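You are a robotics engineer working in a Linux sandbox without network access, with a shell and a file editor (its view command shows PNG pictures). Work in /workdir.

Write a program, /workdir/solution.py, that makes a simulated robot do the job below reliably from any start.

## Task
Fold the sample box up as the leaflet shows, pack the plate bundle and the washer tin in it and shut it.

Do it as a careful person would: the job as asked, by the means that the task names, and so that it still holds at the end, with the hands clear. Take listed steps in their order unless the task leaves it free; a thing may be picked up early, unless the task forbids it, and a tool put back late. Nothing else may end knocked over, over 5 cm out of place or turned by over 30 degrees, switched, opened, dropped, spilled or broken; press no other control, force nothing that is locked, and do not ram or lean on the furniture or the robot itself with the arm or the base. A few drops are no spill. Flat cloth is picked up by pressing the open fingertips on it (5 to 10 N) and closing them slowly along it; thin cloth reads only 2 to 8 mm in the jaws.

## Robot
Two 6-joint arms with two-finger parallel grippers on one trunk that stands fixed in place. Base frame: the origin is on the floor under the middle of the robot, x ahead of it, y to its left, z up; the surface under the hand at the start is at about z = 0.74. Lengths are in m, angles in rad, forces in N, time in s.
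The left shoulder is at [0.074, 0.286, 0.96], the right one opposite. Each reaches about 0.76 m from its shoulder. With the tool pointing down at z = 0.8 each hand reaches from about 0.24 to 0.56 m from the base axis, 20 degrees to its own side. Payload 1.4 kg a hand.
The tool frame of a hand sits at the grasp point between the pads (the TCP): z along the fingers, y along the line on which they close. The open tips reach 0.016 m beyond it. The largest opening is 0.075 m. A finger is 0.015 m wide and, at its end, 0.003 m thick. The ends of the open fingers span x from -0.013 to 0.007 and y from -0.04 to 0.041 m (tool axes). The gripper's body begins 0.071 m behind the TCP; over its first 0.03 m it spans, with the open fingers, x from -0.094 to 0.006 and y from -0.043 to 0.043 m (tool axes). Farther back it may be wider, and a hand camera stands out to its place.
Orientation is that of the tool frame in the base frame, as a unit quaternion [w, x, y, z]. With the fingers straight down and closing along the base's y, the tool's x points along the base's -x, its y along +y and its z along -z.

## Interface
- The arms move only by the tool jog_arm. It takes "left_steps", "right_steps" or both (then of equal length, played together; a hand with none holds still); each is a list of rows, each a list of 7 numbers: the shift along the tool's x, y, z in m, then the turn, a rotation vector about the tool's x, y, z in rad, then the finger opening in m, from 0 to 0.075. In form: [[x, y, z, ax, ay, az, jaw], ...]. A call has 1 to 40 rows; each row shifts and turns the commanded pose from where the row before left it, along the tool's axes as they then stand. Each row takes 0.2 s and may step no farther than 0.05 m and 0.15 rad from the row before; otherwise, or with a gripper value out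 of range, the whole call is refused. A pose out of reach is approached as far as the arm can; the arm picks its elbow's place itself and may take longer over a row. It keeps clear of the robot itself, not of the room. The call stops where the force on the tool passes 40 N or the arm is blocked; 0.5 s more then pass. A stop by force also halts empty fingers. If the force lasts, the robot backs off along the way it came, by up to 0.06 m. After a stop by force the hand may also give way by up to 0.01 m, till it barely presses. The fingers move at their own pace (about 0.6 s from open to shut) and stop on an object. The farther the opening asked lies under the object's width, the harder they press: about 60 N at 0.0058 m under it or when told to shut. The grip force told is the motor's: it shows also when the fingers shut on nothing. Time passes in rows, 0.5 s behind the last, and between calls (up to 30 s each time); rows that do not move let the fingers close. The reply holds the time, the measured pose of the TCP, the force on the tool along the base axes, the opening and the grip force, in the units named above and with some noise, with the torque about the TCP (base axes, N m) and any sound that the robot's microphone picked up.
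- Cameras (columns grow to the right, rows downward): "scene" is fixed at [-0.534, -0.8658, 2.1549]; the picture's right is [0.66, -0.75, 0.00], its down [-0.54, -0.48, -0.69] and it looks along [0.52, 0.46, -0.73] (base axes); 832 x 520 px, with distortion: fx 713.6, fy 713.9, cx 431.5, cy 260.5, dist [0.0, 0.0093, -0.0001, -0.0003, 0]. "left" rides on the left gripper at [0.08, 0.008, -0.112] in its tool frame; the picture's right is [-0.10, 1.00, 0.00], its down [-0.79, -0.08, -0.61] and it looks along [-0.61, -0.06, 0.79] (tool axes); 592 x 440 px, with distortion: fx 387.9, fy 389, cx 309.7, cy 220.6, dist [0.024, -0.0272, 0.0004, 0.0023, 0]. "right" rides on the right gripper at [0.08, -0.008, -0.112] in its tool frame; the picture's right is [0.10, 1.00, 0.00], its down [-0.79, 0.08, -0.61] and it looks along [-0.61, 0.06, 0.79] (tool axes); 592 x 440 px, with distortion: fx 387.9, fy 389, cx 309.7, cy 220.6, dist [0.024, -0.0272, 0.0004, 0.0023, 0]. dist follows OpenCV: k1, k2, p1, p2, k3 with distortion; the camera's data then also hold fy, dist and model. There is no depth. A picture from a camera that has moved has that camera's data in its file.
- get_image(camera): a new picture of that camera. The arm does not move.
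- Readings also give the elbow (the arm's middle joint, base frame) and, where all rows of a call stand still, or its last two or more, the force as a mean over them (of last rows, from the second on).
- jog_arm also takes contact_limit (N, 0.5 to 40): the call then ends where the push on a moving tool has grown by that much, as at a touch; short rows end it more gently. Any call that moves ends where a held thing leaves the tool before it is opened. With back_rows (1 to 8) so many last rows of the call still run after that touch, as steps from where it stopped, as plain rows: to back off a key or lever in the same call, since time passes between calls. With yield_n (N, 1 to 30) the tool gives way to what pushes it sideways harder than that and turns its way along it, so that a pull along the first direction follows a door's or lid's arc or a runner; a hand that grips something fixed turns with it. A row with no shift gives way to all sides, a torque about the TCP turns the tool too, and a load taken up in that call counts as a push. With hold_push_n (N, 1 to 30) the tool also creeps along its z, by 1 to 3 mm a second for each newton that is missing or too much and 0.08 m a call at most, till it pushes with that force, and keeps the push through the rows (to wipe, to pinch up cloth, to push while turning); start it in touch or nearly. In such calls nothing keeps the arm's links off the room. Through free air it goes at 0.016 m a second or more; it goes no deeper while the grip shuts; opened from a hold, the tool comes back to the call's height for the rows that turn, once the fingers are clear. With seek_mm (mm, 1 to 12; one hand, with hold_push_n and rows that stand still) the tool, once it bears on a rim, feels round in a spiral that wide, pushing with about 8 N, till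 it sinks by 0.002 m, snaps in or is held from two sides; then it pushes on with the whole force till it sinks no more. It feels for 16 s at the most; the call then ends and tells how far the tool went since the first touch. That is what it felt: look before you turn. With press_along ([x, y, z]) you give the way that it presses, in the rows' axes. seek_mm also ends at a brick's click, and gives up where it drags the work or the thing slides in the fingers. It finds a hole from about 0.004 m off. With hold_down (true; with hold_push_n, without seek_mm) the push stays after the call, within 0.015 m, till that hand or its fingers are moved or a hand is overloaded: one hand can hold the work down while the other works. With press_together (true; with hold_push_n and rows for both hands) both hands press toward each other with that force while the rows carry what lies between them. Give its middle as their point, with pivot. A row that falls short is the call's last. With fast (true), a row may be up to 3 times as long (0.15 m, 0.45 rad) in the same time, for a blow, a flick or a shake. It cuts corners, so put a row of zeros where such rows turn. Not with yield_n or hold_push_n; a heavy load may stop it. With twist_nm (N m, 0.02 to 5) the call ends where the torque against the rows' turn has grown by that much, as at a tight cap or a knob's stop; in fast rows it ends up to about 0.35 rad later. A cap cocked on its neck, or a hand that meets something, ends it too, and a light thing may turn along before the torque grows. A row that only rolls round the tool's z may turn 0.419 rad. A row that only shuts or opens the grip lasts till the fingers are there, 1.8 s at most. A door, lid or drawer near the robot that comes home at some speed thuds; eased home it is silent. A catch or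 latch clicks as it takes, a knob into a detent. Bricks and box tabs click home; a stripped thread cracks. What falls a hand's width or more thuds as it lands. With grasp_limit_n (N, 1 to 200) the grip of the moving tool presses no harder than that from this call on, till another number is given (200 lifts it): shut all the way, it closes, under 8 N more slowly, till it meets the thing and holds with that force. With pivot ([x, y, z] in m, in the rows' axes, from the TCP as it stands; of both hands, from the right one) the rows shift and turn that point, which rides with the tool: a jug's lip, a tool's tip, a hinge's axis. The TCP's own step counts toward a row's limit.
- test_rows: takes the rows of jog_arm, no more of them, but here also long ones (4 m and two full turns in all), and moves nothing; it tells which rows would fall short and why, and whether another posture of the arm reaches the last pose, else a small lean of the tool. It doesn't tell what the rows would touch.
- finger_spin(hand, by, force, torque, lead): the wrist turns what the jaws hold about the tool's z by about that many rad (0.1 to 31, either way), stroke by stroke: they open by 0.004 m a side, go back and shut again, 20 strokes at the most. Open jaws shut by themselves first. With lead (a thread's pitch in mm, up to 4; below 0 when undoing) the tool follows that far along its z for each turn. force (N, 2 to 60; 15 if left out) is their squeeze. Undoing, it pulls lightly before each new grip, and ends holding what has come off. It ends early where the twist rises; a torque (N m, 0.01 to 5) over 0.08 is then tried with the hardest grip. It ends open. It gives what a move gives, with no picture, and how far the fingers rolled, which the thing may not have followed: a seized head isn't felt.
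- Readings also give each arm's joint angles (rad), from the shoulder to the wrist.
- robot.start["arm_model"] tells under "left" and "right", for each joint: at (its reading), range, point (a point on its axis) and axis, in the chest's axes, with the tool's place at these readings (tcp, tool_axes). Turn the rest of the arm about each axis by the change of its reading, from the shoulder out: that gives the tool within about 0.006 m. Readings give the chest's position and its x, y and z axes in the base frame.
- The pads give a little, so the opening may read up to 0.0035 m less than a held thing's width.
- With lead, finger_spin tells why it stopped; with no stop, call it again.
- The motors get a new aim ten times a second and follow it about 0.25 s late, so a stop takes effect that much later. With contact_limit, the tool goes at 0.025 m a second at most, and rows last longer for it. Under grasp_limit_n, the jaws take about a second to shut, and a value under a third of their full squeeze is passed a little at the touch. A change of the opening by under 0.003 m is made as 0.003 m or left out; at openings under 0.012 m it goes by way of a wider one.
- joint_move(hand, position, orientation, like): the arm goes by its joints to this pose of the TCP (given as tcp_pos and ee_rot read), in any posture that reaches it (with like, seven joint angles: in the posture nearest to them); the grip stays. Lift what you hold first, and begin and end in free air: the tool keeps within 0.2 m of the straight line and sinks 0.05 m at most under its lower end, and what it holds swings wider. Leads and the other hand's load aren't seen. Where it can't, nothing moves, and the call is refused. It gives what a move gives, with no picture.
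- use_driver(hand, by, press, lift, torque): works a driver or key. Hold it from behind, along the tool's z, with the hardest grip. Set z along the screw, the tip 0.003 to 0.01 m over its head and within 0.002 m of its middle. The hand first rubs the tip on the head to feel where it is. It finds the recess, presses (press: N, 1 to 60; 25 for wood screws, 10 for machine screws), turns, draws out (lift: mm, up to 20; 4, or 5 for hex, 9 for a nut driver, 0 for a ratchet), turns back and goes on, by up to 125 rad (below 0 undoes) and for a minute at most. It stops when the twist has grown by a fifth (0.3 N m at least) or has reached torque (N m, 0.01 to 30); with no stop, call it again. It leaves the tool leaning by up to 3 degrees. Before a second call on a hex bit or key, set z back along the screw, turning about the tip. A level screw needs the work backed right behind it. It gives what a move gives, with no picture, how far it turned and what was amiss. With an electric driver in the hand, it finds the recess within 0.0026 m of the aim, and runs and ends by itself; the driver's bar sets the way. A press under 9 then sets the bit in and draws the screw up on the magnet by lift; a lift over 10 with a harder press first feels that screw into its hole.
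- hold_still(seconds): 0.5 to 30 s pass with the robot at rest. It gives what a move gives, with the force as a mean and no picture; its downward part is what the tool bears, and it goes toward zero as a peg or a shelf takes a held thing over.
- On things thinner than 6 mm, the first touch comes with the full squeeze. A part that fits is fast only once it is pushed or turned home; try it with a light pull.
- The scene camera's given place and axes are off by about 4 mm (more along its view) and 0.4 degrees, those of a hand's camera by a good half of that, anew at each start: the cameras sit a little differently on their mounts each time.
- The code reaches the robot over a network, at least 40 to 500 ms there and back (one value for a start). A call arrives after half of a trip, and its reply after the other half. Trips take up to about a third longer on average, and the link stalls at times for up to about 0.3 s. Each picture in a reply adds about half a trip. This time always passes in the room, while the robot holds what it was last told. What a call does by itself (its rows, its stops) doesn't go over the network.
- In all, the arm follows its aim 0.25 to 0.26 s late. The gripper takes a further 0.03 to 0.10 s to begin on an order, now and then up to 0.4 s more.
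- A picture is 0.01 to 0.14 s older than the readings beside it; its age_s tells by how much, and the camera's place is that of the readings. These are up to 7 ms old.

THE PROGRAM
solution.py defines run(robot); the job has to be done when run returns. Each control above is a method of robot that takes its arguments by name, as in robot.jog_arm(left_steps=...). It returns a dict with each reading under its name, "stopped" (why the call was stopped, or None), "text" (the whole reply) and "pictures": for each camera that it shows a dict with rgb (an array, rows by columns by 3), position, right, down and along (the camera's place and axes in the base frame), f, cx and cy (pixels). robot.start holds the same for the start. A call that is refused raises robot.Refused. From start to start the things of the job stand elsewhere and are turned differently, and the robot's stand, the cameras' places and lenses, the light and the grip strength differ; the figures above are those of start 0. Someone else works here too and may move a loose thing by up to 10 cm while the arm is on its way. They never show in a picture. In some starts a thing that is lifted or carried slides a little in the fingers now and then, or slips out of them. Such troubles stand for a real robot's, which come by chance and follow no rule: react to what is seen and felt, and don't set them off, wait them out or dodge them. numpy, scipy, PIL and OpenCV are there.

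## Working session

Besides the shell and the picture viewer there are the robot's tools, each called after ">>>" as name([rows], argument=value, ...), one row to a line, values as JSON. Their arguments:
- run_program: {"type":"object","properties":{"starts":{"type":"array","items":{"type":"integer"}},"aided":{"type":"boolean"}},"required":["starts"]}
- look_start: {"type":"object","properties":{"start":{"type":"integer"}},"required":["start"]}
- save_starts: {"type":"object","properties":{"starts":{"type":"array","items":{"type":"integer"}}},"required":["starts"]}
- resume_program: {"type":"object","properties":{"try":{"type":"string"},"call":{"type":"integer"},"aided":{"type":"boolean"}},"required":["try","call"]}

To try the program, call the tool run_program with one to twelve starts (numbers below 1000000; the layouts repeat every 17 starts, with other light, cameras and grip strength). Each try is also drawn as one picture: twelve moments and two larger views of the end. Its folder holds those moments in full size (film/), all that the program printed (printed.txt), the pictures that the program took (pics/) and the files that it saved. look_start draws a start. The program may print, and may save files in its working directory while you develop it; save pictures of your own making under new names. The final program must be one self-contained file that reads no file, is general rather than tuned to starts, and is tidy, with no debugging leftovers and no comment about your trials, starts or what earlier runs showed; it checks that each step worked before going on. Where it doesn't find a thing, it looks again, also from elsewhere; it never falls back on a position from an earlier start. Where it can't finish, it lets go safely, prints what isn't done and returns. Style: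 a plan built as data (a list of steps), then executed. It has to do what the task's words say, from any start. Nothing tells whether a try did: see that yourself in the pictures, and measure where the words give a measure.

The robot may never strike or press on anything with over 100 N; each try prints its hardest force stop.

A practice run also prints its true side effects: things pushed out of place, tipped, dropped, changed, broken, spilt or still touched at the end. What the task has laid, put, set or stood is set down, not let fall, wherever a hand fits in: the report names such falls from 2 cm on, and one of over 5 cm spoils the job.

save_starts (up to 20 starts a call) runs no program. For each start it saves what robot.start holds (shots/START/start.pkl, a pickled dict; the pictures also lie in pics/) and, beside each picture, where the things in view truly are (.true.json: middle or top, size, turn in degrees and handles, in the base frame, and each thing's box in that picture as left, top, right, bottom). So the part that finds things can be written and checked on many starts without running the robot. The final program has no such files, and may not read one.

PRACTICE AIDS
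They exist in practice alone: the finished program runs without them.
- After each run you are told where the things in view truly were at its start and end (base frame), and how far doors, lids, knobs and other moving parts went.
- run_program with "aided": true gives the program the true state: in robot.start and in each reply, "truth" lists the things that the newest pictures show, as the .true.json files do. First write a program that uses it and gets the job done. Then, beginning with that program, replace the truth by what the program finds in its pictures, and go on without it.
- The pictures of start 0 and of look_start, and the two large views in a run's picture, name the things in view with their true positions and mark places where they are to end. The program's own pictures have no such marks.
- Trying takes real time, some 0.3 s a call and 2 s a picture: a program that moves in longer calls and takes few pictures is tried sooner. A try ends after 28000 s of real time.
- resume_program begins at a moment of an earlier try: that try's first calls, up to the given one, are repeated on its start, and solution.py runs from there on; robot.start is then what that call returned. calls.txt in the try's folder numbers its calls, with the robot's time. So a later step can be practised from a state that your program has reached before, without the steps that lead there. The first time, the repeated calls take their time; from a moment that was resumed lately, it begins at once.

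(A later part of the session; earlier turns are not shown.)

```bash
cd /workdir; cat dev/xp.py dev/pack.py; for i in 27 28 29 30 31 32 33 34 35 36; do echo "--- e$i"; cat dev/e$i.py; done
```

```text
import pickle, os, time
np.set_printoptions(precision=1, suppress=True, linewidth=200)
class Counter:
    def __init__(s, r, n=0): s.r, s.n, s.start, s.Refused = r, n, r.start, r.Refused
    def __getattr__(s, k):
        f = getattr(s.r, k)
        def g(**kw):
            s.n += 1; r = f(**kw)
            if r.get('stopped'): print('  !! #%d' % s.n, r['stopped'][:70])
            for l in r['text'].split('\n'):
                if any(w in l.lower() for w in ('sound', 'click', 'thud', 'hear', 'crack')): print('  ** #%d' % s.n, l[:120])
            return r
        return g
def save(rig):
    d = {k: v for k, v in rig.__dict__.items() if k not in ('robot', 'belief', 'reading')}
    d['aim'] = {h: tuple(a) for h, a in d['aim'].items()}
    pickle.dump((d, rig.belief.__dict__, rig.robot.n), open('state%03d.pkl' % rig.robot.n, 'wb')); print('== saved call', rig.robot.n)
def restore(robot, path):
    d, b, n = pickle.load(open(path, 'rb'))
    rig = Rig.__new__(Rig); rig.__dict__.update(d); rig.belief = Belief.__new__(Belief); rig.belief.__dict__.update(b)
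    rig.aim = {h: Aim(*a) for h, a in rig.aim.items()}; rig.aim = {h: a if np.size(a.at) == 3 else a._replace(at=END + a.at * Y) for h, a in rig.aim.items()}
    rig.__dict__.setdefault('jaw', {h: a.jaw for h, a in rig.aim.items()}); rig.__dict__.setdefault('slips', 0)
    rig.robot = Counter(robot, n); rig.reading = robot.start
    return rig
def things(r):
    t = r.get('truth') or []
    return {x['name']: x for x in (t['things'] if isinstance(t, dict) else t)}
def short(n): return ''.join(w[0] for w in n.split()[2:]) if n.count(' ') > 2 else n[11:]
def tell(rig, cam='scene', label=''):
    r = rig.robot.get_image(camera=cam); t = things(r); x = t.get('sample box')
    print('  #%d' % rig.robot.n, label, {short(n): v['now'] for n, v in t.items() if abs(v.get('now', 0)) > 0.5 and n.startswith('sample')}, x and (x['centre'], x['yaw'], x['tilt']))
    return r
def show(rig, *hands):
    B = rig.belief.box()
    for h in hands:
        print('  %.0fs' % rig.reading['time'], h[0], 'tips', apply(inv(B), rig.tips(h)) * 1000, 'aim', apply(inv(B) @ rig.aim[h].pose, END) * 1000, 'F', B[:3, :3].T @ rig.reading[h + '_contact_force'], 'w %.1f' % (rig.reading[h + '_grip_width'] * 1000), 'lag %.0fmm %.0fdeg' % tuple(np.linalg.norm(as_vector(inv(rig.sent[h]) @ read_pose(rig.reading, h)).reshape(2, 3), axis=1) * [1000, 57.3]))
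def look_flat(rig, h):
    cam = rig.robot.get_image(camera=h)['pictures'][h]; b = rig.belief
    if rig.reading[h + '_grip_width'] > 0.07 and np.abs(rig.aim[h].force).max() == 0: learn_finger_ends(b, h, cam, rig.reading[h + '_grip_width'])
    q = b.posture(cam, h); b.move_on(h, q); V = b.view(h, q)
    f = fit_flat(cam, V, b.view_spread(h, q), free_mask(cam, inv(b.mount[h]), rig.reading[h + '_grip_width']))
    if f is None: print('  look failed'); return
    tipc = apply(inv(b.mount[h]), TIP * Z)
    print('  look', h[0], f['n'], f['of'], '%.2f' % f['rms'], (apply(inv(f['T']), tipc) - apply(inv(V), tipc)) * 1000)
    b.learn_view(h, q, f['T'], f['H'])
def at(rig, x, y, z): return apply(rig.belief.box(), np.array([x, y, z]) / 1000)
def along(rig, x, y, z): return rig.belief.box()[:3, :3] @ np.array([x, y, z], float)
PARK = {h: Aim(tips_at(frame(-Z, -X - 0.6 * SIDE[h] * Y), np.array([0.28, 0.50 * SIDE[h], 0.98])), 0.075) for h in SIDE}
def begin(robot, views=5):
    rig = Rig(Counter(robot)); x = things(robot.start)['sample box']
    rig.belief.place(*x['centre'][:2], np.radians(x['yaw']), 0.002, 0.01)
    rig.settle()
    rig.move({h: [PARK[h]._replace(step=0.04)] for h in SIDE}); show(rig, *SIDE)
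    rng = np.random.default_rng(1); B = rig.belief.box()
    for h in SIDE:
        n = 0
        while n < views:
            R = frame(np.array([rng.uniform(-.5, .5), rng.uniform(-.8, .8), -1]), rot(Z * rng.uniform(-2.2, 2.2)) @ -X)
            aim = at(rig, rng.uniform(-40, 40), rng.uniform(-100, 250), 0)
            T = pose(R); view = R @ unit([-0.45, 0, 0.9]); hgt = rng.uniform(0.22, 0.32)
            if view[2] > -0.7: continue
            T[:3, 3] = aim + view * hgt / view[2] - R @ [0.08, 0, -0.112]
            q, m = ik(h, T); Bl = arm_balls(h, np.linspace(rig.q[h], q, 12), 0.075)
            if m < 0.15 or trunk_gap(Bl).min() < 0.02 or (Bl[..., 2] - Bl[..., 3]).min() < 0.79 or (Bl[..., 0] + Bl[..., 3] - (Bl[..., 2] - 0.74) * 0.5).max() > B[0, 3] + 0.15: continue
            n += 1; rig.swing(h, [rig.belief.joints(h, T)[0]], Aim(T, 0.075)); look_flat(rig, h)
        rig.swing(h, [rig.belief.joints(h, PARK[h].pose)[0]], PARK[h])
    rig.offset = rig.belief.x[:3] - truth_pose(rig, things(tell(rig))); rig.angles = {}; save(rig); return rig
def best(rig, h, Ts, jaw, others=None, cost=0):
    q, m = rig.belief.joints(h, Ts); Bl = arm_balls(h, q, jaw)
    s = np.minimum(m / 0.3, trunk_gap(Bl) / 0.03)
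    if others is not None: s = np.minimum(s, ball_gap(Bl, others) / 0.04)
    s = np.minimum(s, 1) - cost; k = s.argmax(); print('  best', h, k, 'margin %.2f' % m[k], 'score %.2f' % s[k], q[k]); return Ts[k]
def leans(rig, amax=0.8):
    out = []; c = []
    for a in np.arange(0, amax, 0.1):
        for d in np.arange(0, 6.28, 0.4):
            for r in np.arange(0, 6.28, 0.3):
                out.append(rot(a * np.array([np.cos(d), np.sin(d), 0])) @ frame(-Z, np.array([np.cos(r), np.sin(r), 0]))); c.append(a)
    return np.array(out), np.array(c)
def up(T, d): return pose(p=d * Z) @ T

def tname(n): return 'sample box' if n == 'base' else 'sample box ' + n.replace('wing', 'lid wing').replace('flap', 'lid flap')
def truth_angles(t): return {n: t[tname(n)]['now'] for n in CREASES if tname(n) in t}
def truth_pose(rig, t, angles={}):
    P = panel_poses({**angles, **truth_angles(t)}); A = []; W = []
    for n, p in PANELS.items():
        if tname(n) in t:
            A.append(apply(P[p.parent], p.hinge)[:2] if p.parent else [0, 0]); W.append(t[tname(n)].get('pivot', t[tname(n)]['centre'])[:2])
    A = np.array(A) @ [1, 1j]; W = np.array(W) @ [1, 1j]
    r = ((W - W.mean()) * (A - A.mean()).conj()).sum(); r /= abs(r); c = W.mean() - r * A.mean()
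    return np.array([c.real, c.imag, rig.belief.x[2] + (np.angle(r) - rig.belief.x[2] + np.pi) % (2 * np.pi) - np.pi])
def sync(pl, cams=('scene',), label=''):
    rig = pl.rig; t = {}
    for c in cams: t.update(things(rig.robot.get_image(camera=c)))
    pl.angles.update(truth_angles(t)); x = truth_pose(rig, t, pl.angles) + rig.offset; d = x - rig.belief.x[:3]; rig.belief.x[:3] = x
    rig.angles = pl.angles
    print('  #%d' % rig.robot.n, label, {''.join(w[0] for w in n.split()) if ' ' in n else n: v for n, v in truth_angles(t).items() if abs(v) > 1.5}, 'moved', d * [1000, 1000, 57.3], 'tilt', t.get('sample box', {}).get('tilt'))
def planner(rig, wall=0.64):
    pl = Planner(rig); pl.angles.update(rig.angles)
    R = rot(0.44 * Y); pl.obstacles['leaflet'] = pose(R, np.array([wall, 0, TABLE]) + R @ [0.05, 0, 0.15]), np.array([0.05, 0.4, 0.15])
    return pl
def wrench(rig, h, point):
    q = rig.joints(h); F = chain(h, q); tau = rig.load(h) - STIFFNESS * rig.lag[h]
    J = np.array([np.r_[np.cross(f[:3, :3] @ a, point - f[:3, 3]), f[:3, :3] @ a] for f, a in zip(F, AXES)])
    w = np.linalg.solve(J, tau); R = rig.belief.box()[:3, :3]
    return R.T @ w[:3], R.T @ w[3:]
def tipshow(rig, h, out, label=''):
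    B = inv(rig.belief.box()); T = B @ rig.tool(h); w = rig.reading[h + '_grip_width']; s = np.sign(T[:3, 1] @ out); A = B @ rig.aim[h].pose
    print('  %.0fs' % rig.reading['time'], label, 'tip', apply(T, END + s * w / 2 * Y) * 1000, 'aim', apply(A, END + s * rig.aim[h].jaw / 2 * Y) * 1000, 'F', B[:3, :3] @ rig.reading[h + '_contact_force'], 'cant %.2f' % (-T[:3, 2] @ out), 'lag %.0fmm %.0fdeg' % tuple(np.linalg.norm(as_vector(inv(rig.sent[h]) @ read_pose(rig.reading, h)).reshape(2, 3), axis=1) * [1000, 57.3]))
R0 = None
WATCH = ['back wall', 'lid', 'flap', 'left wing', 'right wing', 'left back ear', 'right back ear']
def pack(pl, name, spot, axis, wide):
    rig = pl.rig; h = 'right'; t = things(rig.robot.get_image(camera='scene'))[name]; B = rig.belief.box()
    off = rig.offset; c = np.array([t['centre'][0] + off[0], t['centre'][1] + off[1], TABLE]); yaw = np.radians(t['yaw'])
    best = (np.inf,)
    for turn in ([0] if name[0] == 'p' else np.arange(0, 3.1, 0.4)):
        item = inv(B) @ pose(rot((yaw + turn) * Z), c); p = item[:3, 3] + 0.003 * Z
        pick = Stroke([Key(p + 0.08 * Z, 0.075), Key(p + 0.02 * Z, 0.075), Key(p, 0.075, step=0.006)], *stances(item[:3, 1], LEANS), ('base',))
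        for S, cost, _ in zip(*pl.rate(h, pick, B, 6)):
            for way in (1, -1):
                R = rot((np.arctan2(axis[1], axis[0]) - np.arctan2(item[1, 1], item[0, 1]) + (way < 0) * np.pi) * Z) @ S; q = np.r_[spot, 0.0065]
                put = Stroke([Key(q + 0.1 * Z, wide - 0.01), Key(q + 0.012 * Z, wide - 0.01), Key(q, wide - 0.01, step=0.004), Key(q, wide + 0.012), Key(q + 0.1 * Z, wide + 0.012)], R[None], np.zeros(1), ('base',))
                total = cost + pl.rate(h, put, B)[1][0]
                if total < best[0]: best = total, pl.aims(S, pick.keys), pl.aims(R, put.keys)
    print(name, 'cost %.2f' % best[0]); _, A, P = best
    pl.travel(h, A[0]); rig.robot.hold_still(seconds=1); rig.move({h: A[1:]}); where(rig, h); w = rig.grip(h, 0.0, 8, grasp_limit_n=60); print('  width %.1f' % (w * 1000))
    rig.move({h: [A[0]._replace(jaw=0.0)]}); r = rig.robot.hold_still(seconds=1); print('  weight', r['right_contact_force'], r['right_grip_width']); rig.robot.get_image(camera=h)
    P = [a._replace(jaw=0.0) for a in P[:3]] + P[3:]
    pl.travel(h, P[0]); where(rig, h); rig.move({h: P[1:3]}); where(rig, h); rig.grip(h, P[3].jaw, 5); rig.move({h: P[4:]}, grasp_limit_n=200)
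    t = things(rig.robot.get_image(camera=h)).get(name); print('  lies', t and (apply(inv(B), np.array(t['centre']) + np.r_[off[:2], 0]) * 1000, t['yaw']))
--- e27
def run(robot):
    rig = restore(robot, '/workdir/runs/036_start11/state043.pkl'); pl = planner(rig, 0.66)
    fold_panel(pl, 'left', 'left side', -0.03, 142, [(0.01, 0.04, 0.003), (0.02, 0.06, 0.003)], probe=(2,)); save(rig)
    hoist(pl, 'right side', 'left side', (-0.03, 0, 0.03)); save(rig)
    assert min(pl.angles['left side'], pl.angles['right side']) > 5
    fold_panel(pl, 'left', 'right side', 0.03, 142, [(-0.01, 0.04, 0.003)], probe=(2,)); save(rig)
    assert min(pl.angles['left side'], pl.angles['right side']) > 60
    for n in ('left front ear', 'right front ear'): fold_ear(pl, 'left', n, (0, 0.11, 0.003), 'back wall'); save(rig)
    for n in ('left back ear', 'right back ear'): fold_ear(pl, 'right', n, (0, -0.11, 0.003), 'front wall'); save(rig)
--- e28
def roll_front(pl):
    rig = pl.rig; print('--- roll'); st = front_stroke(pl, 0.015)
    h, o, st, A, H = pair(pl, [('left', st, upright_stroke(pl, 'right side', -0.045))]); take_places(pl, h, o, A, H)
    A = touch_down(rig, h, A[1:4], A); i = 4
    for j in [7, 10] + list(range(12, len(A))):
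        rig.move({h: A[i:j + 1]}); where(rig, h, '%.0f' % sum(st.keys[j].angles.values())); peek(rig, h); i = j + 1
        if j in (13, 16): save(rig)
    save(rig); last = A[-1]._replace(force=NONE)
    for w in (0.01, 0.007):
        rig.move({h: [last._replace(jaw=w)] * 3}); where(rig, h, 'grip %.0f' % rig.reading[h + '_finger_force']); peek(rig, h); print(rig.reading['text'][-150:] if 'lick' in rig.reading['text'] else '')
    rig.move({h: [last._replace(jaw=0.03)] * 3}); peek(rig, h)
def nudge(pl, h, name, along):
    rig = pl.rig; st = upright_stroke(pl, name, along, 0); cost, R = pl.choose({h: st}); A = pl.aims(R[h], st.keys); print('nudge cost %.2f' % cost)
    pl.travel(h, A[0]); rig.move({h: A[1:]}); where(rig, h); peek(rig, h); rig.move({h: [A[2], A[1], A[0]]}); sync(pl, (h, 'scene'))
def run(robot):
    rig = restore(robot, '/workdir/runs/040_start11/state152.pkl'); pl = planner(rig, 0.66)
    pl.travel('right', PARK['right']); nudge(pl, 'left', 'left side', -0.03); save(rig)
    roll_front(pl)
--- e29
def run(robot):
    rig = restore(robot, '/workdir/runs/036_start11/state043.pkl'); pl = planner(rig, 0.66)
    fold_panel(pl, 'left', 'left side', -0.03, 170, [(0.02, 0.06, 'base'), (0.02, 0.11, 'back wall')]); save(rig)
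    hoist(pl, 'right side', [('left side', a, (b, 0.021)) for a, b in ((-0.03, -0.03), (-0.03, 0), (0.03, 0.03))]); save(rig)
    assert min(pl.angles['left side'], pl.angles['right side']) > 5
    fold_panel(pl, 'left', 'right side', 0.03, 170, [(-0.02, 0.06, 'base'), (0, 0.11, 'back wall')]); save(rig)
    assert min(pl.angles['left side'], pl.angles['right side']) > 60
    for n in ('left front ear', 'right front ear'): fold_ear(pl, 'left', n, (0, 0.11, 0.003), 'back wall'); save(rig)
    for n in ('left back ear', 'right back ear'): fold_ear(pl, 'right', n, (0, -0.11, 0.003), 'front wall'); save(rig)
    assert min(pl.angles[n] for n in CREASES if 'ear' in n) > 60; hoist(pl, 'front wall', [('right side', -0.045, (0, 0.032)), ('left side', 0.045, (0, 0.032))]); save(rig)
    assert pl.angles['front wall'] > 4
    pl.travel('right', PARK['right']); nudge(pl, 'left', 'left side', -0.03); save(rig)
    roll_front(pl)
--- e30
WATCH = ['right wing', 'lid', 'back wall']
def run(robot):
    rig = restore(robot, '/workdir/runs/057_start11/state273.pkl'); pl = planner(rig, 0.66); name = 'right wing'
    st = panel_stroke(pl, name, 0, 168, pl.angles[name])
    h, o, st, A, H = pair(pl, [('right', st, hold_stroke(np.array([-0.02, 0.17, CARD]), on='lid', angles={name: 168}))]); take_places(pl, h, o, A, H)
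    A = touch_down(rig, h, A[1:4], A); pk(rig, h, 'down'); save(rig)
    for k, a in list(zip(st.keys, A))[4:12]:
        rig.move({h: [a]}); print(k.point * 1000, k.force, '%.0f' % k.angles[name], end=' '); pk(rig, h, '')
--- e31
WATCH = ['back wall', 'lid', 'flap', 'left wing', 'right wing', 'left back ear', 'right back ear']
def pq(rig, h, label=''):
    B = inv(rig.belief.box()); t = things(rig.robot.get_image(camera='scene')); t.update(things(rig.robot.get_image(camera=h)))
    print('#%d' % rig.robot.n, label, apply(B, rig.tips(h)) * 1000, 'miss', B[:3, :3] @ rig.miss(h) * 1000, 'F', B[:3, :3] @ rig.reading[h + '_contact_force'], [t.get(tname(n), {}).get('now') for n in WATCH], t.get('sample box', {}).get('tilt'))
def run(robot):
    rig = restore(robot, '/workdir/runs/060_start11/state292.pkl'); pl = planner(rig, 0.66)
    h, o, st, A, H = pair(pl, [('right', raise_stroke(pl, w), front_hold(pl, a)) for w in ('right wing',) for a in (-0.03, 0.03)]); take_places(pl, h, o, A, H)
    rig.move({h: A[1:9]}); pq(rig, h, 'up'); rig.robot.hold_still(seconds=2)
    rig.move({h: A[9:]}); sync(pl, (h, o, 'scene')); save(rig)
    st = shut_stroke(pl); cost, R = pl.choose({h: st}); A = pl.aims(R[h], st.keys); print('cost', cost)
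    pl.travel(h, A[0]); rig.move({h: A[1:6]}); pq(rig, h); rig.move({h: A[6:9]}); pq(rig, h); rig.move({h: A[9:12]}); pq(rig, h); save(rig)
    unpinch(rig, o); pl.angles.update(st.keys[11].angles); pl.travel(o, PARK[o]); save(rig)
    for a in A[12:]: rig.move({h: [a]}); pq(rig, h)
    save(rig)
    for F in (5, 12, 20): rig.move({h: [A[-1]._replace(force=-F * Z)] * 2}); pq(rig, h, F)
    rig.move({h: [A[-1]._replace(force=NONE), A[-1]._replace(force=NONE, pose=up(A[-1].pose, 0.1))]}); pq(rig, h); rig.robot.hold_still(seconds=8); pq(rig, h); save(rig)
--- e32
WATCH = ['back wall', 'lid', 'flap', 'left wing', 'right wing', 'left back ear', 'right back ear']
def pack(pl, name, spot, axis, wide):
    rig = pl.rig; h = 'right'; t = things(rig.robot.get_image(camera='scene'))[name]; B = rig.belief.box()
    off = rig.offset; c = np.array([t['centre'][0] + off[0], t['centre'][1] + off[1], TABLE]); yaw = np.radians(t['yaw'])
    best = (np.inf,)
    for turn in ([0] if name[0] == 'p' else np.arange(0, 3.1, 0.4)):
        item = inv(B) @ pose(rot((yaw + turn) * Z), c); p = item[:3, 3] + 0.003 * Z
        pick = Stroke([Key(p + 0.08 * Z, 0.075), Key(p + 0.02 * Z, 0.075), Key(p, 0.075, step=0.006)], *stances(item[:3, 1], LEANS), ('base',))
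        for S, cost, _ in zip(*pl.rate(h, pick, B, 6)):
            for way in (1, -1):
                R = rot((np.arctan2(axis[1], axis[0]) - np.arctan2(item[1, 1], item[0, 1]) + (way < 0) * np.pi) * Z) @ S; q = np.r_[spot, 0.0065]
                put = Stroke([Key(q + 0.1 * Z, wide - 0.01), Key(q + 0.012 * Z, wide - 0.01), Key(q, wide - 0.01, step=0.004), Key(q, wide + 0.012), Key(q + 0.1 * Z, wide + 0.012)], R[None], np.zeros(1), ('base',))
                total = cost + pl.rate(h, put, B)[1][0]
                if total < best[0]: best = total, pl.aims(S, pick.keys), pl.aims(R, put.keys)
    print(name, 'cost %.2f' % best[0]); _, A, P = best
    pl.travel(h, A[0]); rig.robot.hold_still(seconds=1); rig.move({h: A[1:]}); where(rig, h); w = rig.grip(h, 0.0, 8, grasp_limit_n=35); print('  width %.1f' % (w * 1000))
    rig.move({h: [A[0]._replace(jaw=0.0)]}); r = rig.robot.hold_still(seconds=1); print('  weight', r['right_contact_force'], r['right_grip_width']); rig.robot.get_image(camera=h)
    P = [a._replace(jaw=0.0) for a in P[:3]] + P[3:]
    pl.travel(h, P[0]); where(rig, h); rig.move({h: P[1:3]}); where(rig, h); rig.grip(h, P[3].jaw, 5); rig.move({h: P[4:]}, grasp_limit_n=200)
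    t = things(rig.robot.get_image(camera=h)).get(name); print('  lies', t and (apply(inv(B), np.array(t['centre']) + np.r_[off[:2], 0]) * 1000, t['yaw']))
def run(robot):
    rig = restore(robot, '/workdir/runs/060_start11/state292.pkl'); pl = planner(rig, 0.66)
    pl.travel('left', PARK['left'])
    pack(pl, 'plate bundle', (0.03, 0.015), X, 0.047); save(rig); pack(pl, 'washer tin', (-0.035, 0.015), Y, 0.054); sync(pl, ('right', 'scene')); save(rig)
    h, o, st, A, H = pair(pl, [('right', raise_stroke(pl, w), front_hold(pl, a)) for w in ('right wing',) for a in (-0.03, 0.03)]); take_places(pl, h, o, A, H)
    rig.move({h: A[1:9]}); rig.robot.hold_still(seconds=4)
    rig.move({h: A[9:]}); sync(pl, (h, o, 'scene')); save(rig)
    st = shut_stroke(pl); cost, R = pl.choose({h: st}); A = pl.aims(R[h], st.keys); print('cost', cost)
    pl.travel(h, A[0]); rig.move({h: A[1:12]}); pq(rig, h); rig.robot.hold_still(seconds=6); pq(rig, h); save(rig)
    unpinch(rig, o); pq(rig, h); pl.angles.update(st.keys[11].angles); pl.travel(o, PARK[o]); sync(pl, ('scene', h)); save(rig)
    A = pl.aims(R[h], st.keys)
    for a in A[12:]: rig.move({h: [a]}); pq(rig, h)
    save(rig)
    for F in (5, 12, 20): rig.move({h: [A[-1]._replace(force=-F * Z)] * 2}); pq(rig, h, F)
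    rig.move({h: [A[-1]._replace(force=NONE), A[-1]._replace(force=NONE, pose=up(A[-1].pose, 0.1))]}); pq(rig, h); rig.robot.hold_still(seconds=8); pq(rig, h); save(rig)
--- e33

def run(robot):
    rig = restore(robot, '/workdir/runs/063_start11/state273.pkl'); pl = planner(rig, 0.66)
    hoist(pl, 'right wing', [('left side', 0.035, (b, 0.021)) for b in (0.02, -0.01)]); save(rig)
    fold_panel(pl, 'right', 'right wing', 0, 168, [(-0.02, 0.17, 'lid')], 6, (1, 3)); save(rig)
    pl.travel('left', PARK['left'])
    pack(pl, 'plate bundle', (0.03, 0.015), X, 0.047); save(rig); pack(pl, 'washer tin', (-0.035, 0.015), Y, 0.054); sync(pl, ('right', 'scene')); save(rig)
    h, o, st, A, H = pair(pl, [('right', raise_stroke(pl, 'right wing'), front_hold(pl, a, 8, lid_shape(120))) for a in (-0.055, -0.03, 0.03, 0.055)]); take_places(pl, h, o, A, H)
    rig.move({h: A[1:9]}); rig.robot.hold_still(seconds=4)
    rig.move({h: A[9:]}); sync(pl, (h, o, 'scene')); save(rig)
--- e34
def run(robot):
    rig = restore(robot, '/workdir/runs/064_start11/state338.pkl'); pl = planner(rig, 0.66); h, o = 'right', 'left'
    st = shut_stroke(pl, 122); cost, R = pl.choose({h: st}); A = pl.aims(R[h], st.keys); print('cost', cost)
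    pl.travel(h, A[0]); rig.move({h: A[1:13]}); pq(rig, h); rig.robot.hold_still(seconds=6)
    rig.move({h: A[13:]}); sync(pl, (h, o, 'scene')); save(rig)
    prop = prop_stroke(pl); cost, R = pl.choose({h: prop}); P = pl.aims(R[h], prop.keys); print('prop', cost, R[h][:, 2])
    pl.travel(h, P[0]); rig.move({h: P[1:]}); pq(rig, h); sync(pl, (h, o, 'scene')); save(rig)
    unpinch(rig, o); sync(pl, (o, 'scene')); st = tuck_stroke(pl); cost, R = pl.choose({o: st}); A = pl.aims(R[o], st.keys); print('tuck', cost, R[o][:, 2], R[o][:, 0])
    pl.travel(o, A[0]); save(rig)
    for a in A[1:]:
        level = a.force * [1, 1, 0]
        rig.move({o: [a], h: [P[-1]._replace(force=P[-1].force - level)]}); pq(rig, o)
    save(rig); rig.move({h: [P[-1]._replace(force=NONE), P[1]]}); pq(rig, o); rig.robot.hold_still(seconds=15); pq(rig, o); save(rig)
--- e35
def lid_key(pl, a, push=None):
    shape = lid_shape(a); _, o, n = panel_axes(pl, 'lid', shape)
    edge = on_panel(pl, 'lid', 0.025, width('lid') + 0.0015, -0.0015, shape)
    tilt = np.interp(a, [90, 130], [0.3, 0]); way = -o if np.radians(a) + tilt > np.pi / 2 else rot(-tilt * X) @ -Z
    push = np.interp(a, [80, 100, 150], [0.8, 1.6, 1.2]) if push is None else push
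    return Key(edge + np.interp(a, [120, 150], [0.022, 0.035]) * way + 0.003 * Y * (a < 150), 0.0, push * n - np.interp(a, [30, 70], [1.5, 0]) * o, NONE, -tilt * X, shape, 0.012)

def flap_key(pl, a, flap, push, away=0.0):
    shape = {**lid_shape(a), 'flap': flap}; n = panel_axes(pl, 'flap', shape)[2]
    return Key(on_panel(pl, 'flap', -0.02, 0.031, -0.0035 - away, shape), 0.0, push * n, NONE, NONE, shape, 0.008)

def run(robot):
    rig = restore(robot, '/workdir/runs/064_start11/state338.pkl'); pl = planner(rig, 0.66); h, o = 'right', 'left'
    a0 = pl.angles['back wall'] + pl.angles['lid']; f0 = pl.angles['flap']; first = lid_key(pl, a0)
    keys = [first._replace(point=first.point + 0.02 * Y + z * Z, force=NONE, angles={}, step=0.02) for z in (0.09, 0)] + [first] + [lid_key(pl, a) for a in np.linspace(a0 + 10, 122, 10)]
    steps = [(135, f0, 0, 0.04), (150, f0, 0, 0.02), (150, f0, 0, 0.003), (152, 85, 2, 0), (154, 106, 4, 0), (159, 106, 4, 0), (164, 106, 4, 0), (167, 106, 4, 0)]
    L = [lid_key(pl, s[0]) for s in steps]; F = [flap_key(pl, *s) for s in steps]
    L += [lid_key(pl, 169, 2), lid_key(pl, 175, 2.5), lid_key(pl, 181, 3), lid_key(pl, 181, 10), lid_key(pl, 181, 0)]
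    last = F[-1]._replace(force=NONE); F += [last._replace(point=last.point + [0, -0.02, 0.012])] + [last._replace(point=last.point + [0, -0.04, 0.03], angles=k.angles) for k in L[-4:]]
    L = [k._replace(angles=f.angles) for k, f in zip(L, F)]
    found, costs = stances(Y, LEANS, (-0.2, 0, 0.2))
    S, c, _ = pl.rate(h, Stroke(keys, found, costs, ('lid', 'flap')), rig.belief.box())
    cost, R = pl.choose({h: Stroke(L, S, c, ('lid', 'flap')), o: Stroke(F, *pokes(Y, (0.7, 0.8, 0.9), (-0.5, -0.25, 0, 0.25, 0.5)), ('base',))}, together=True); print('cost', cost, R[h][:, 2], R[o][:, 2], R[o][:, 0])
    if robot is R0: return
    A = pl.aims(R[h], keys); pl.travel(h, A[0]); rig.move({h: A[1:]}); pq(rig, h)
    unpinch(rig, o); sync(pl, (o, 'scene')); L, F = pl.aims(R[h], L), pl.aims(R[o], F)
    pl.travel(o, F[0]); save(rig)
    for l, f in zip(L, F): rig.move({h: [l], o: [f]}); pq(rig, o); where(rig, h)
    save(rig); rig.move({h: [L[-1]._replace(pose=up(L[-1].pose, 0.06))]}); pq(rig, o); rig.robot.hold_still(seconds=20); pq(rig, o); save(rig)
--- e36
WATCH = ['left side', 'left front ear', 'left back ear', 'front wall', 'back wall']
def run(robot):
    rig = restore(robot, '/workdir/runs/036_start11/state043.pkl'); pl = planner(rig, 0.66); name = 'left side'
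    st = panel_stroke(pl, name, -0.03, 140, pl.angles[name])
    h, o, st, A, H = pair(pl, [('left', st, hold_stroke(np.array([x, y, CARD]), on=on, angles={name: 140})) for x, y, on in [(0.02,0.11,'back wall'),(0.02,0.06,'base')]]); take_places(pl, h, o, A, H)
    A = touch_down(rig, h, A[1:4], A); rig.move({h: A[4:]}); pk(rig, h, 'swept'); save(rig)
    B = rig.belief.box()[:3, :3]; n = B @ panel_axes(pl, name, {name: 155})[2]
    for F in (8, 14, 20, 28):
        rig.move({h: [A[-1]._replace(force=F * n)]}); rig.robot.hold_still(seconds=3); pk(rig, h, F); where(rig, h)
    rig.robot.hold_still(seconds=4)
    back = [a._replace(force=NONE) for a in A[-1:-4:-1]]
    rig.move({h: back + [back[-1]._replace(pose=up(back[-1].pose, 0.06))]}); let_go(rig, o, H); sync(pl, (h, 'scene'), 'free'); save(rig)
```

```bash
cd /workdir; ls runs | tail -5; ls runs/066_start11 runs/066_start11/film; cat dev/last.sh dev/mont.py dev/base.py | head -90; cat shots/11/pics/*scene*.true.json | head -c 3000
```

```text
063_start11
064_start11
065_start11
066_start11
067_start11
runs/066_start11:
calls.txt
film
film.png
pics
printed.txt
solution.py
state349.pkl
state388.pkl
state394.pkl

runs/066_start11/film:
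00_902s.png
01_920s.png
02_926s.png
03_936s.png
04_942s.png
05_946s.png
06_949s.png
07_954s.png
08_959s.png
09_965s.png
10_968s.png
11_991s.png
#!/bin/bash
cd /workdir; d=$(ls -d runs/* | tail -1); echo $d $(date +%T); cat $d/printed.txt | grep -v '^  File\|^    '
import sys,glob
from PIL import Image,ImageDraw
def mont(files,out,cols=3,w=592):
    ims=[Image.open(f).convert('RGB') for f in files]
    ims=[i.resize((w,int(i.height*w/i.width)),Image.LANCZOS) for i in ims]
    h=max(i.height for i in ims)
    M=Image.new('RGB',(w*min(cols,len(ims)),h*((len(ims)+cols-1)//cols)))
    for k,(i,f) in enumerate(zip(ims,files)):
        ImageDraw.Draw(i).text((4,4),f.split('/')[-1],fill=(255,255,0))
        M.paste(i,(w*(k%cols),h*(k//cols)))
    M.save(out)
if __name__=='__main__':
    mont(sys.argv[3:],'/workdir/v/m.png',int(sys.argv[1]),int(sys.argv[2]))
def frame(z, xhint):
    z = unit(z); x = unit(np.asarray(xhint, float) - z * np.dot(xhint, z))
    return np.column_stack([x, np.cross(z, x), z])

class Bot:
    def __init__(s, robot):
        s.r = robot; s.log = []; s.quiet = False; s.last = robot.start
        s.cmd = {h: s.meas(h) for h in SIDE}
        s.jaw = {h: min(0.075, s.last[h + '_grip_width']) for h in SIDE}
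    def meas(s, h):
        return pose(quat_R(s.last[h + '_ee_rot']), s.last[h + '_tcp_pos'])
    def rows(s, h, way, step, turn):
        out = []; T = s.cmd[h]; j0 = s.jaw[h]
        for w in way:
            G, j = w[0], (j0 if w[1] is None else w[1])
            rv = rotvec(T[:3, :3].T @ G[:3, :3])
            n = w[2] if len(w) > 2 else max(1, int(np.ceil(max(np.linalg.norm(G[:3, 3] - T[:3, 3]) / step, np.linalg.norm(rv) / turn))))
            A = T
            for i in range(1, n + 1):
                B = pose(T[:3, :3] @ rot(rv * i / n), T[:3, 3] + (G[:3, 3] - T[:3, 3]) * i / n)
                out.append([*(A[:3, :3].T @ (B[:3, 3] - A[:3, 3])), *(rv / n), j0 + (j - j0) * i / n]); A = B
            T = G; j0 = j
        return [[float(v) for v in r] for r in out], T, j0
    def go(s, left=None, right=None, step=0.03, turn=0.12, **kw):
        rows = {}
        for h, way in (('left', left), ('right', right)):
            if way is not None:
                rows[h], s.cmd[h], s.jaw[h] = s.rows(h, way, step, turn)
        n = max(len(r) for r in rows.values())
        for h in rows: rows[h] += [[0.] * 6 + [s.jaw[h]]] * (n - len(rows[h]))
        for i in range(0, n, 40):
            s.last = s.r.jog_arm(**{h + '_steps': r[i:i + 40] for h, r in rows.items()}, **kw)
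            for l in s.last['text'].split('\n'):
                if not l.startswith(('left_', 'right_', 'chest', 'time')) and 'joints allow' not in l: print('!!', l)
            if 'out of reach' in s.last['text']: raise SystemExit
            if s.last['stopped']: print('STOP', s.last['stopped']); break
        s.log.append(({h: s.cmd[h].copy() for h in SIDE}, {k: v for k, v in s.last.items() if k != 'pictures'}))
        import pickle; pickle.dump(s.log, open('log.pkl', 'wb'))
        for h in ([] if s.quiet else rows):
            M = s.meas(h)
            tp = (M @ [0, 0, 0.016, 1])[:3]; tc = (s.cmd[h] @ [0, 0, 0.016, 1])[:3]
            print('%.0f' % s.last['time'], h[0], 'tip %.1f %.1f %.1f' % tuple(tp * 1000), 'err %.1f %.1f %.1f' % tuple((tp - tc) * 1000), 'F %.1f %.1f %.1f' % tuple(s.last[h + '_contact_force']), 'w %.1f' % (s.last[h + '_grip_width'] * 1000), '' if ik(h, s.cmd[h])[1] > 0.05 else 'IK!')
        return s.last
    def joints(s, r=None):
        t = (r or s.last).get('truth') or []
        if isinstance(t, dict): t = t['things']
        print('   ', {x['name'][11:]: x['now'] for x in t if abs(x.get('now', 0)) > 0.5 and x['name'].startswith('sample')}, [(x['centre'], x['yaw'], x['tilt']) for x in t if x['name'] == 'sample box'])

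def tip(R, p, y=0.0):
    return pose(R, np.asarray(p, float) - R @ [0, y, 0.016])
def truth(r, name):
    t = r.get('truth') or []
    if isinstance(t, dict): t = t['things']
    return next((x for x in t if x['name'] == name), None)
def boxT(r):
    x = truth(r, 'sample box')
    return pose(rot(Z * np.radians(x['yaw'])), [x['centre'][0], x['centre'][1], 0.74])
def at(T, x, y, z):
    return (T @ [x / 1000, y / 1000, z / 1000, 1])[:3]
{"time_s": 0.0, "things": [{"name": "sample box", "centre": [0.434, 0.087, 0.741], "size": [0.173, 0.163, 0.003], "yaw": -180.0, "tilt": 0, "foot_top_z": [0.74, 0.743], "box": [417, 218, 524, 277]}, {"name": "plate bundle", "centre": [0.375, -0.301, 0.748], "size": [0.08, 0.047, 0.016], "yaw": -54.0, "tilt": 0, "foot_top_z": [0.74, 0.756], "box": [401, 397, 466, 462]}, {"name": "sample box inside", "top": [0.434, 0.085, 0.743], "size": [0.146, 0.126], "yaw": -180.0}, {"name": "washer tin", "centre": [0.567, -0.323, 0.748], "size": [0.054, 0.054, 0.016], "yaw": -119.0, "tilt": 0, "foot_top_z": [0.74, 0.756], "box": [565, 422, 609, 466]}, {"name": "folded work shirt", "centre": [0.49, 0.546, 0.769], "size": [0.286, 0.372, 0.02], "yaw": -89.0, "tilt": 0, "foot_top_z": [0.76, 0.779], "box": [406, 80, 572, 144]}, {"name": "sample box inner wall", "centre": [0.434, 0.257, 0.741], "handles": [[0.434, 0.277, 0.741]], "moves": "turns", "axis": [1.0, 0.0, 0.0], "pivot": [0.434, 0.23, 0.741], "now": -0.0, "shut_open": [90.0, 0.0], "box": [422, 183, 510, 199]}, {"name": "sample box right front ear", "centre": [0.32, 0.194, 0.741], "handles": [[0.324, 0.217, 0.741]], "moves": "turns", "axis": [1.0, 0.0, 0.0], "pivot": [0.319, 0.165, 0.741], "now": -0.0, "shut_open": [90.0, 0.0], "box": [391, 200, 419, 219]}, {"name": "folded work shirt", "centre": [0.507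, 0.551, 0.749], "size": [0.286, 0.372, 0.02], "yaw": -91.0, "tilt": 0, "foot_top_z": [0.736, 0.762], "box": [407, 104, 572, 151]}, {"name": "sample box wall top", "centre": [0.434, 0.227, 0.741], "moves": "turns", "axis": [1.0, 0.0, 0.0], "pivot": [0.434, 0.224, 0.741], "now": -0.0, "shut_open": [90.0, 0.0], "box": [422, 199, 511, 201]}, {"name": "sample box front wall", "centre": [0.434, 0.196, 0.741], "moves": "turns", "axis": [1.0, 0.0, 0.0], "pivot": [0.434, 0.169, 0.741], "now": -0.0, "shut_open": [90.0, 0.0], "box": [420, 200, 515, 218]}, {"name": "top tool cabinet drawer", "centre": [-0.1, -0.717, 0.872], "handles": [[-0.1, -0.554, 0.912]], "moves": "slides", "axis": [0.0, 1.0, 0.0], "now": 0.0, "shut_open": [0.0, 0.375]}, {"name": "sample box lid flap", "centre": [0.435, -0.226, 0.741], "handles": [[0.435, -0.242, 0.741]], "moves": "turns", "axis": [-1.0, 0.0, 0.0], "pivot": [0.435, -0.203, 0.741], "now": 0.0, "shut_open": [90.0, 0.0], "box": [421, 372, 532, 401]}, {"name": "sample box right side", "centre": [0.32, 0.087, 0.741], "moves": "turns", "axis": [0.0, 1.0, 0.0], "pivot": [0.348, 0.087, 0.741], "now": -0.0, "shut_open": [90.0, 0.0], "box": [385, 219, 420, 276]}, {"name": "sample box left front ear", "centre": [0.548, 0.195, 0.741], "handles": [[0.537, 0.217, 0.741]], "moves": "turns", "axis": [1.0, 0.0, 0.0], "pivot": [0.549, 0.165, 0.741], "now": -0.0, "shut_open": [90.0, 0.0], "box": [513, 200, 543, 219]}, {"name": "second tool cabinet drawer", "centre": [-0.1, -0.717, 0.779], "handles": [[-0.1, -0.554, 0.819]], "moves": "slides", "axis": [0.0, 1.0, 0.0], "now": 0.0, "shut_open": [0.0, 0.37
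```

```bash
cd /workdir; python3 dev/mont.py 3 1800 $(for i in 0 1 2 3 4 5 6 7 8; do ls shots/$i/pics/*scene.png; done)
```

```text
(no output)
```

View /workdir/v/m.png

```text
read_image /workdir/v/m.png failed: ret.returncode=1, ret.stderr=b'convert: the picture is 5400x3375 pixels; each side may be at most 4096\n'
```

```bash
cd /workdir; python3 dev/mont.py 4 480 $(for i in 0 1 2 3 4 5 6 7 8 9 10 11 12 13 14 15; do ls shots/$i/pics/*scene.png; done)
```

```text
(no output)
```

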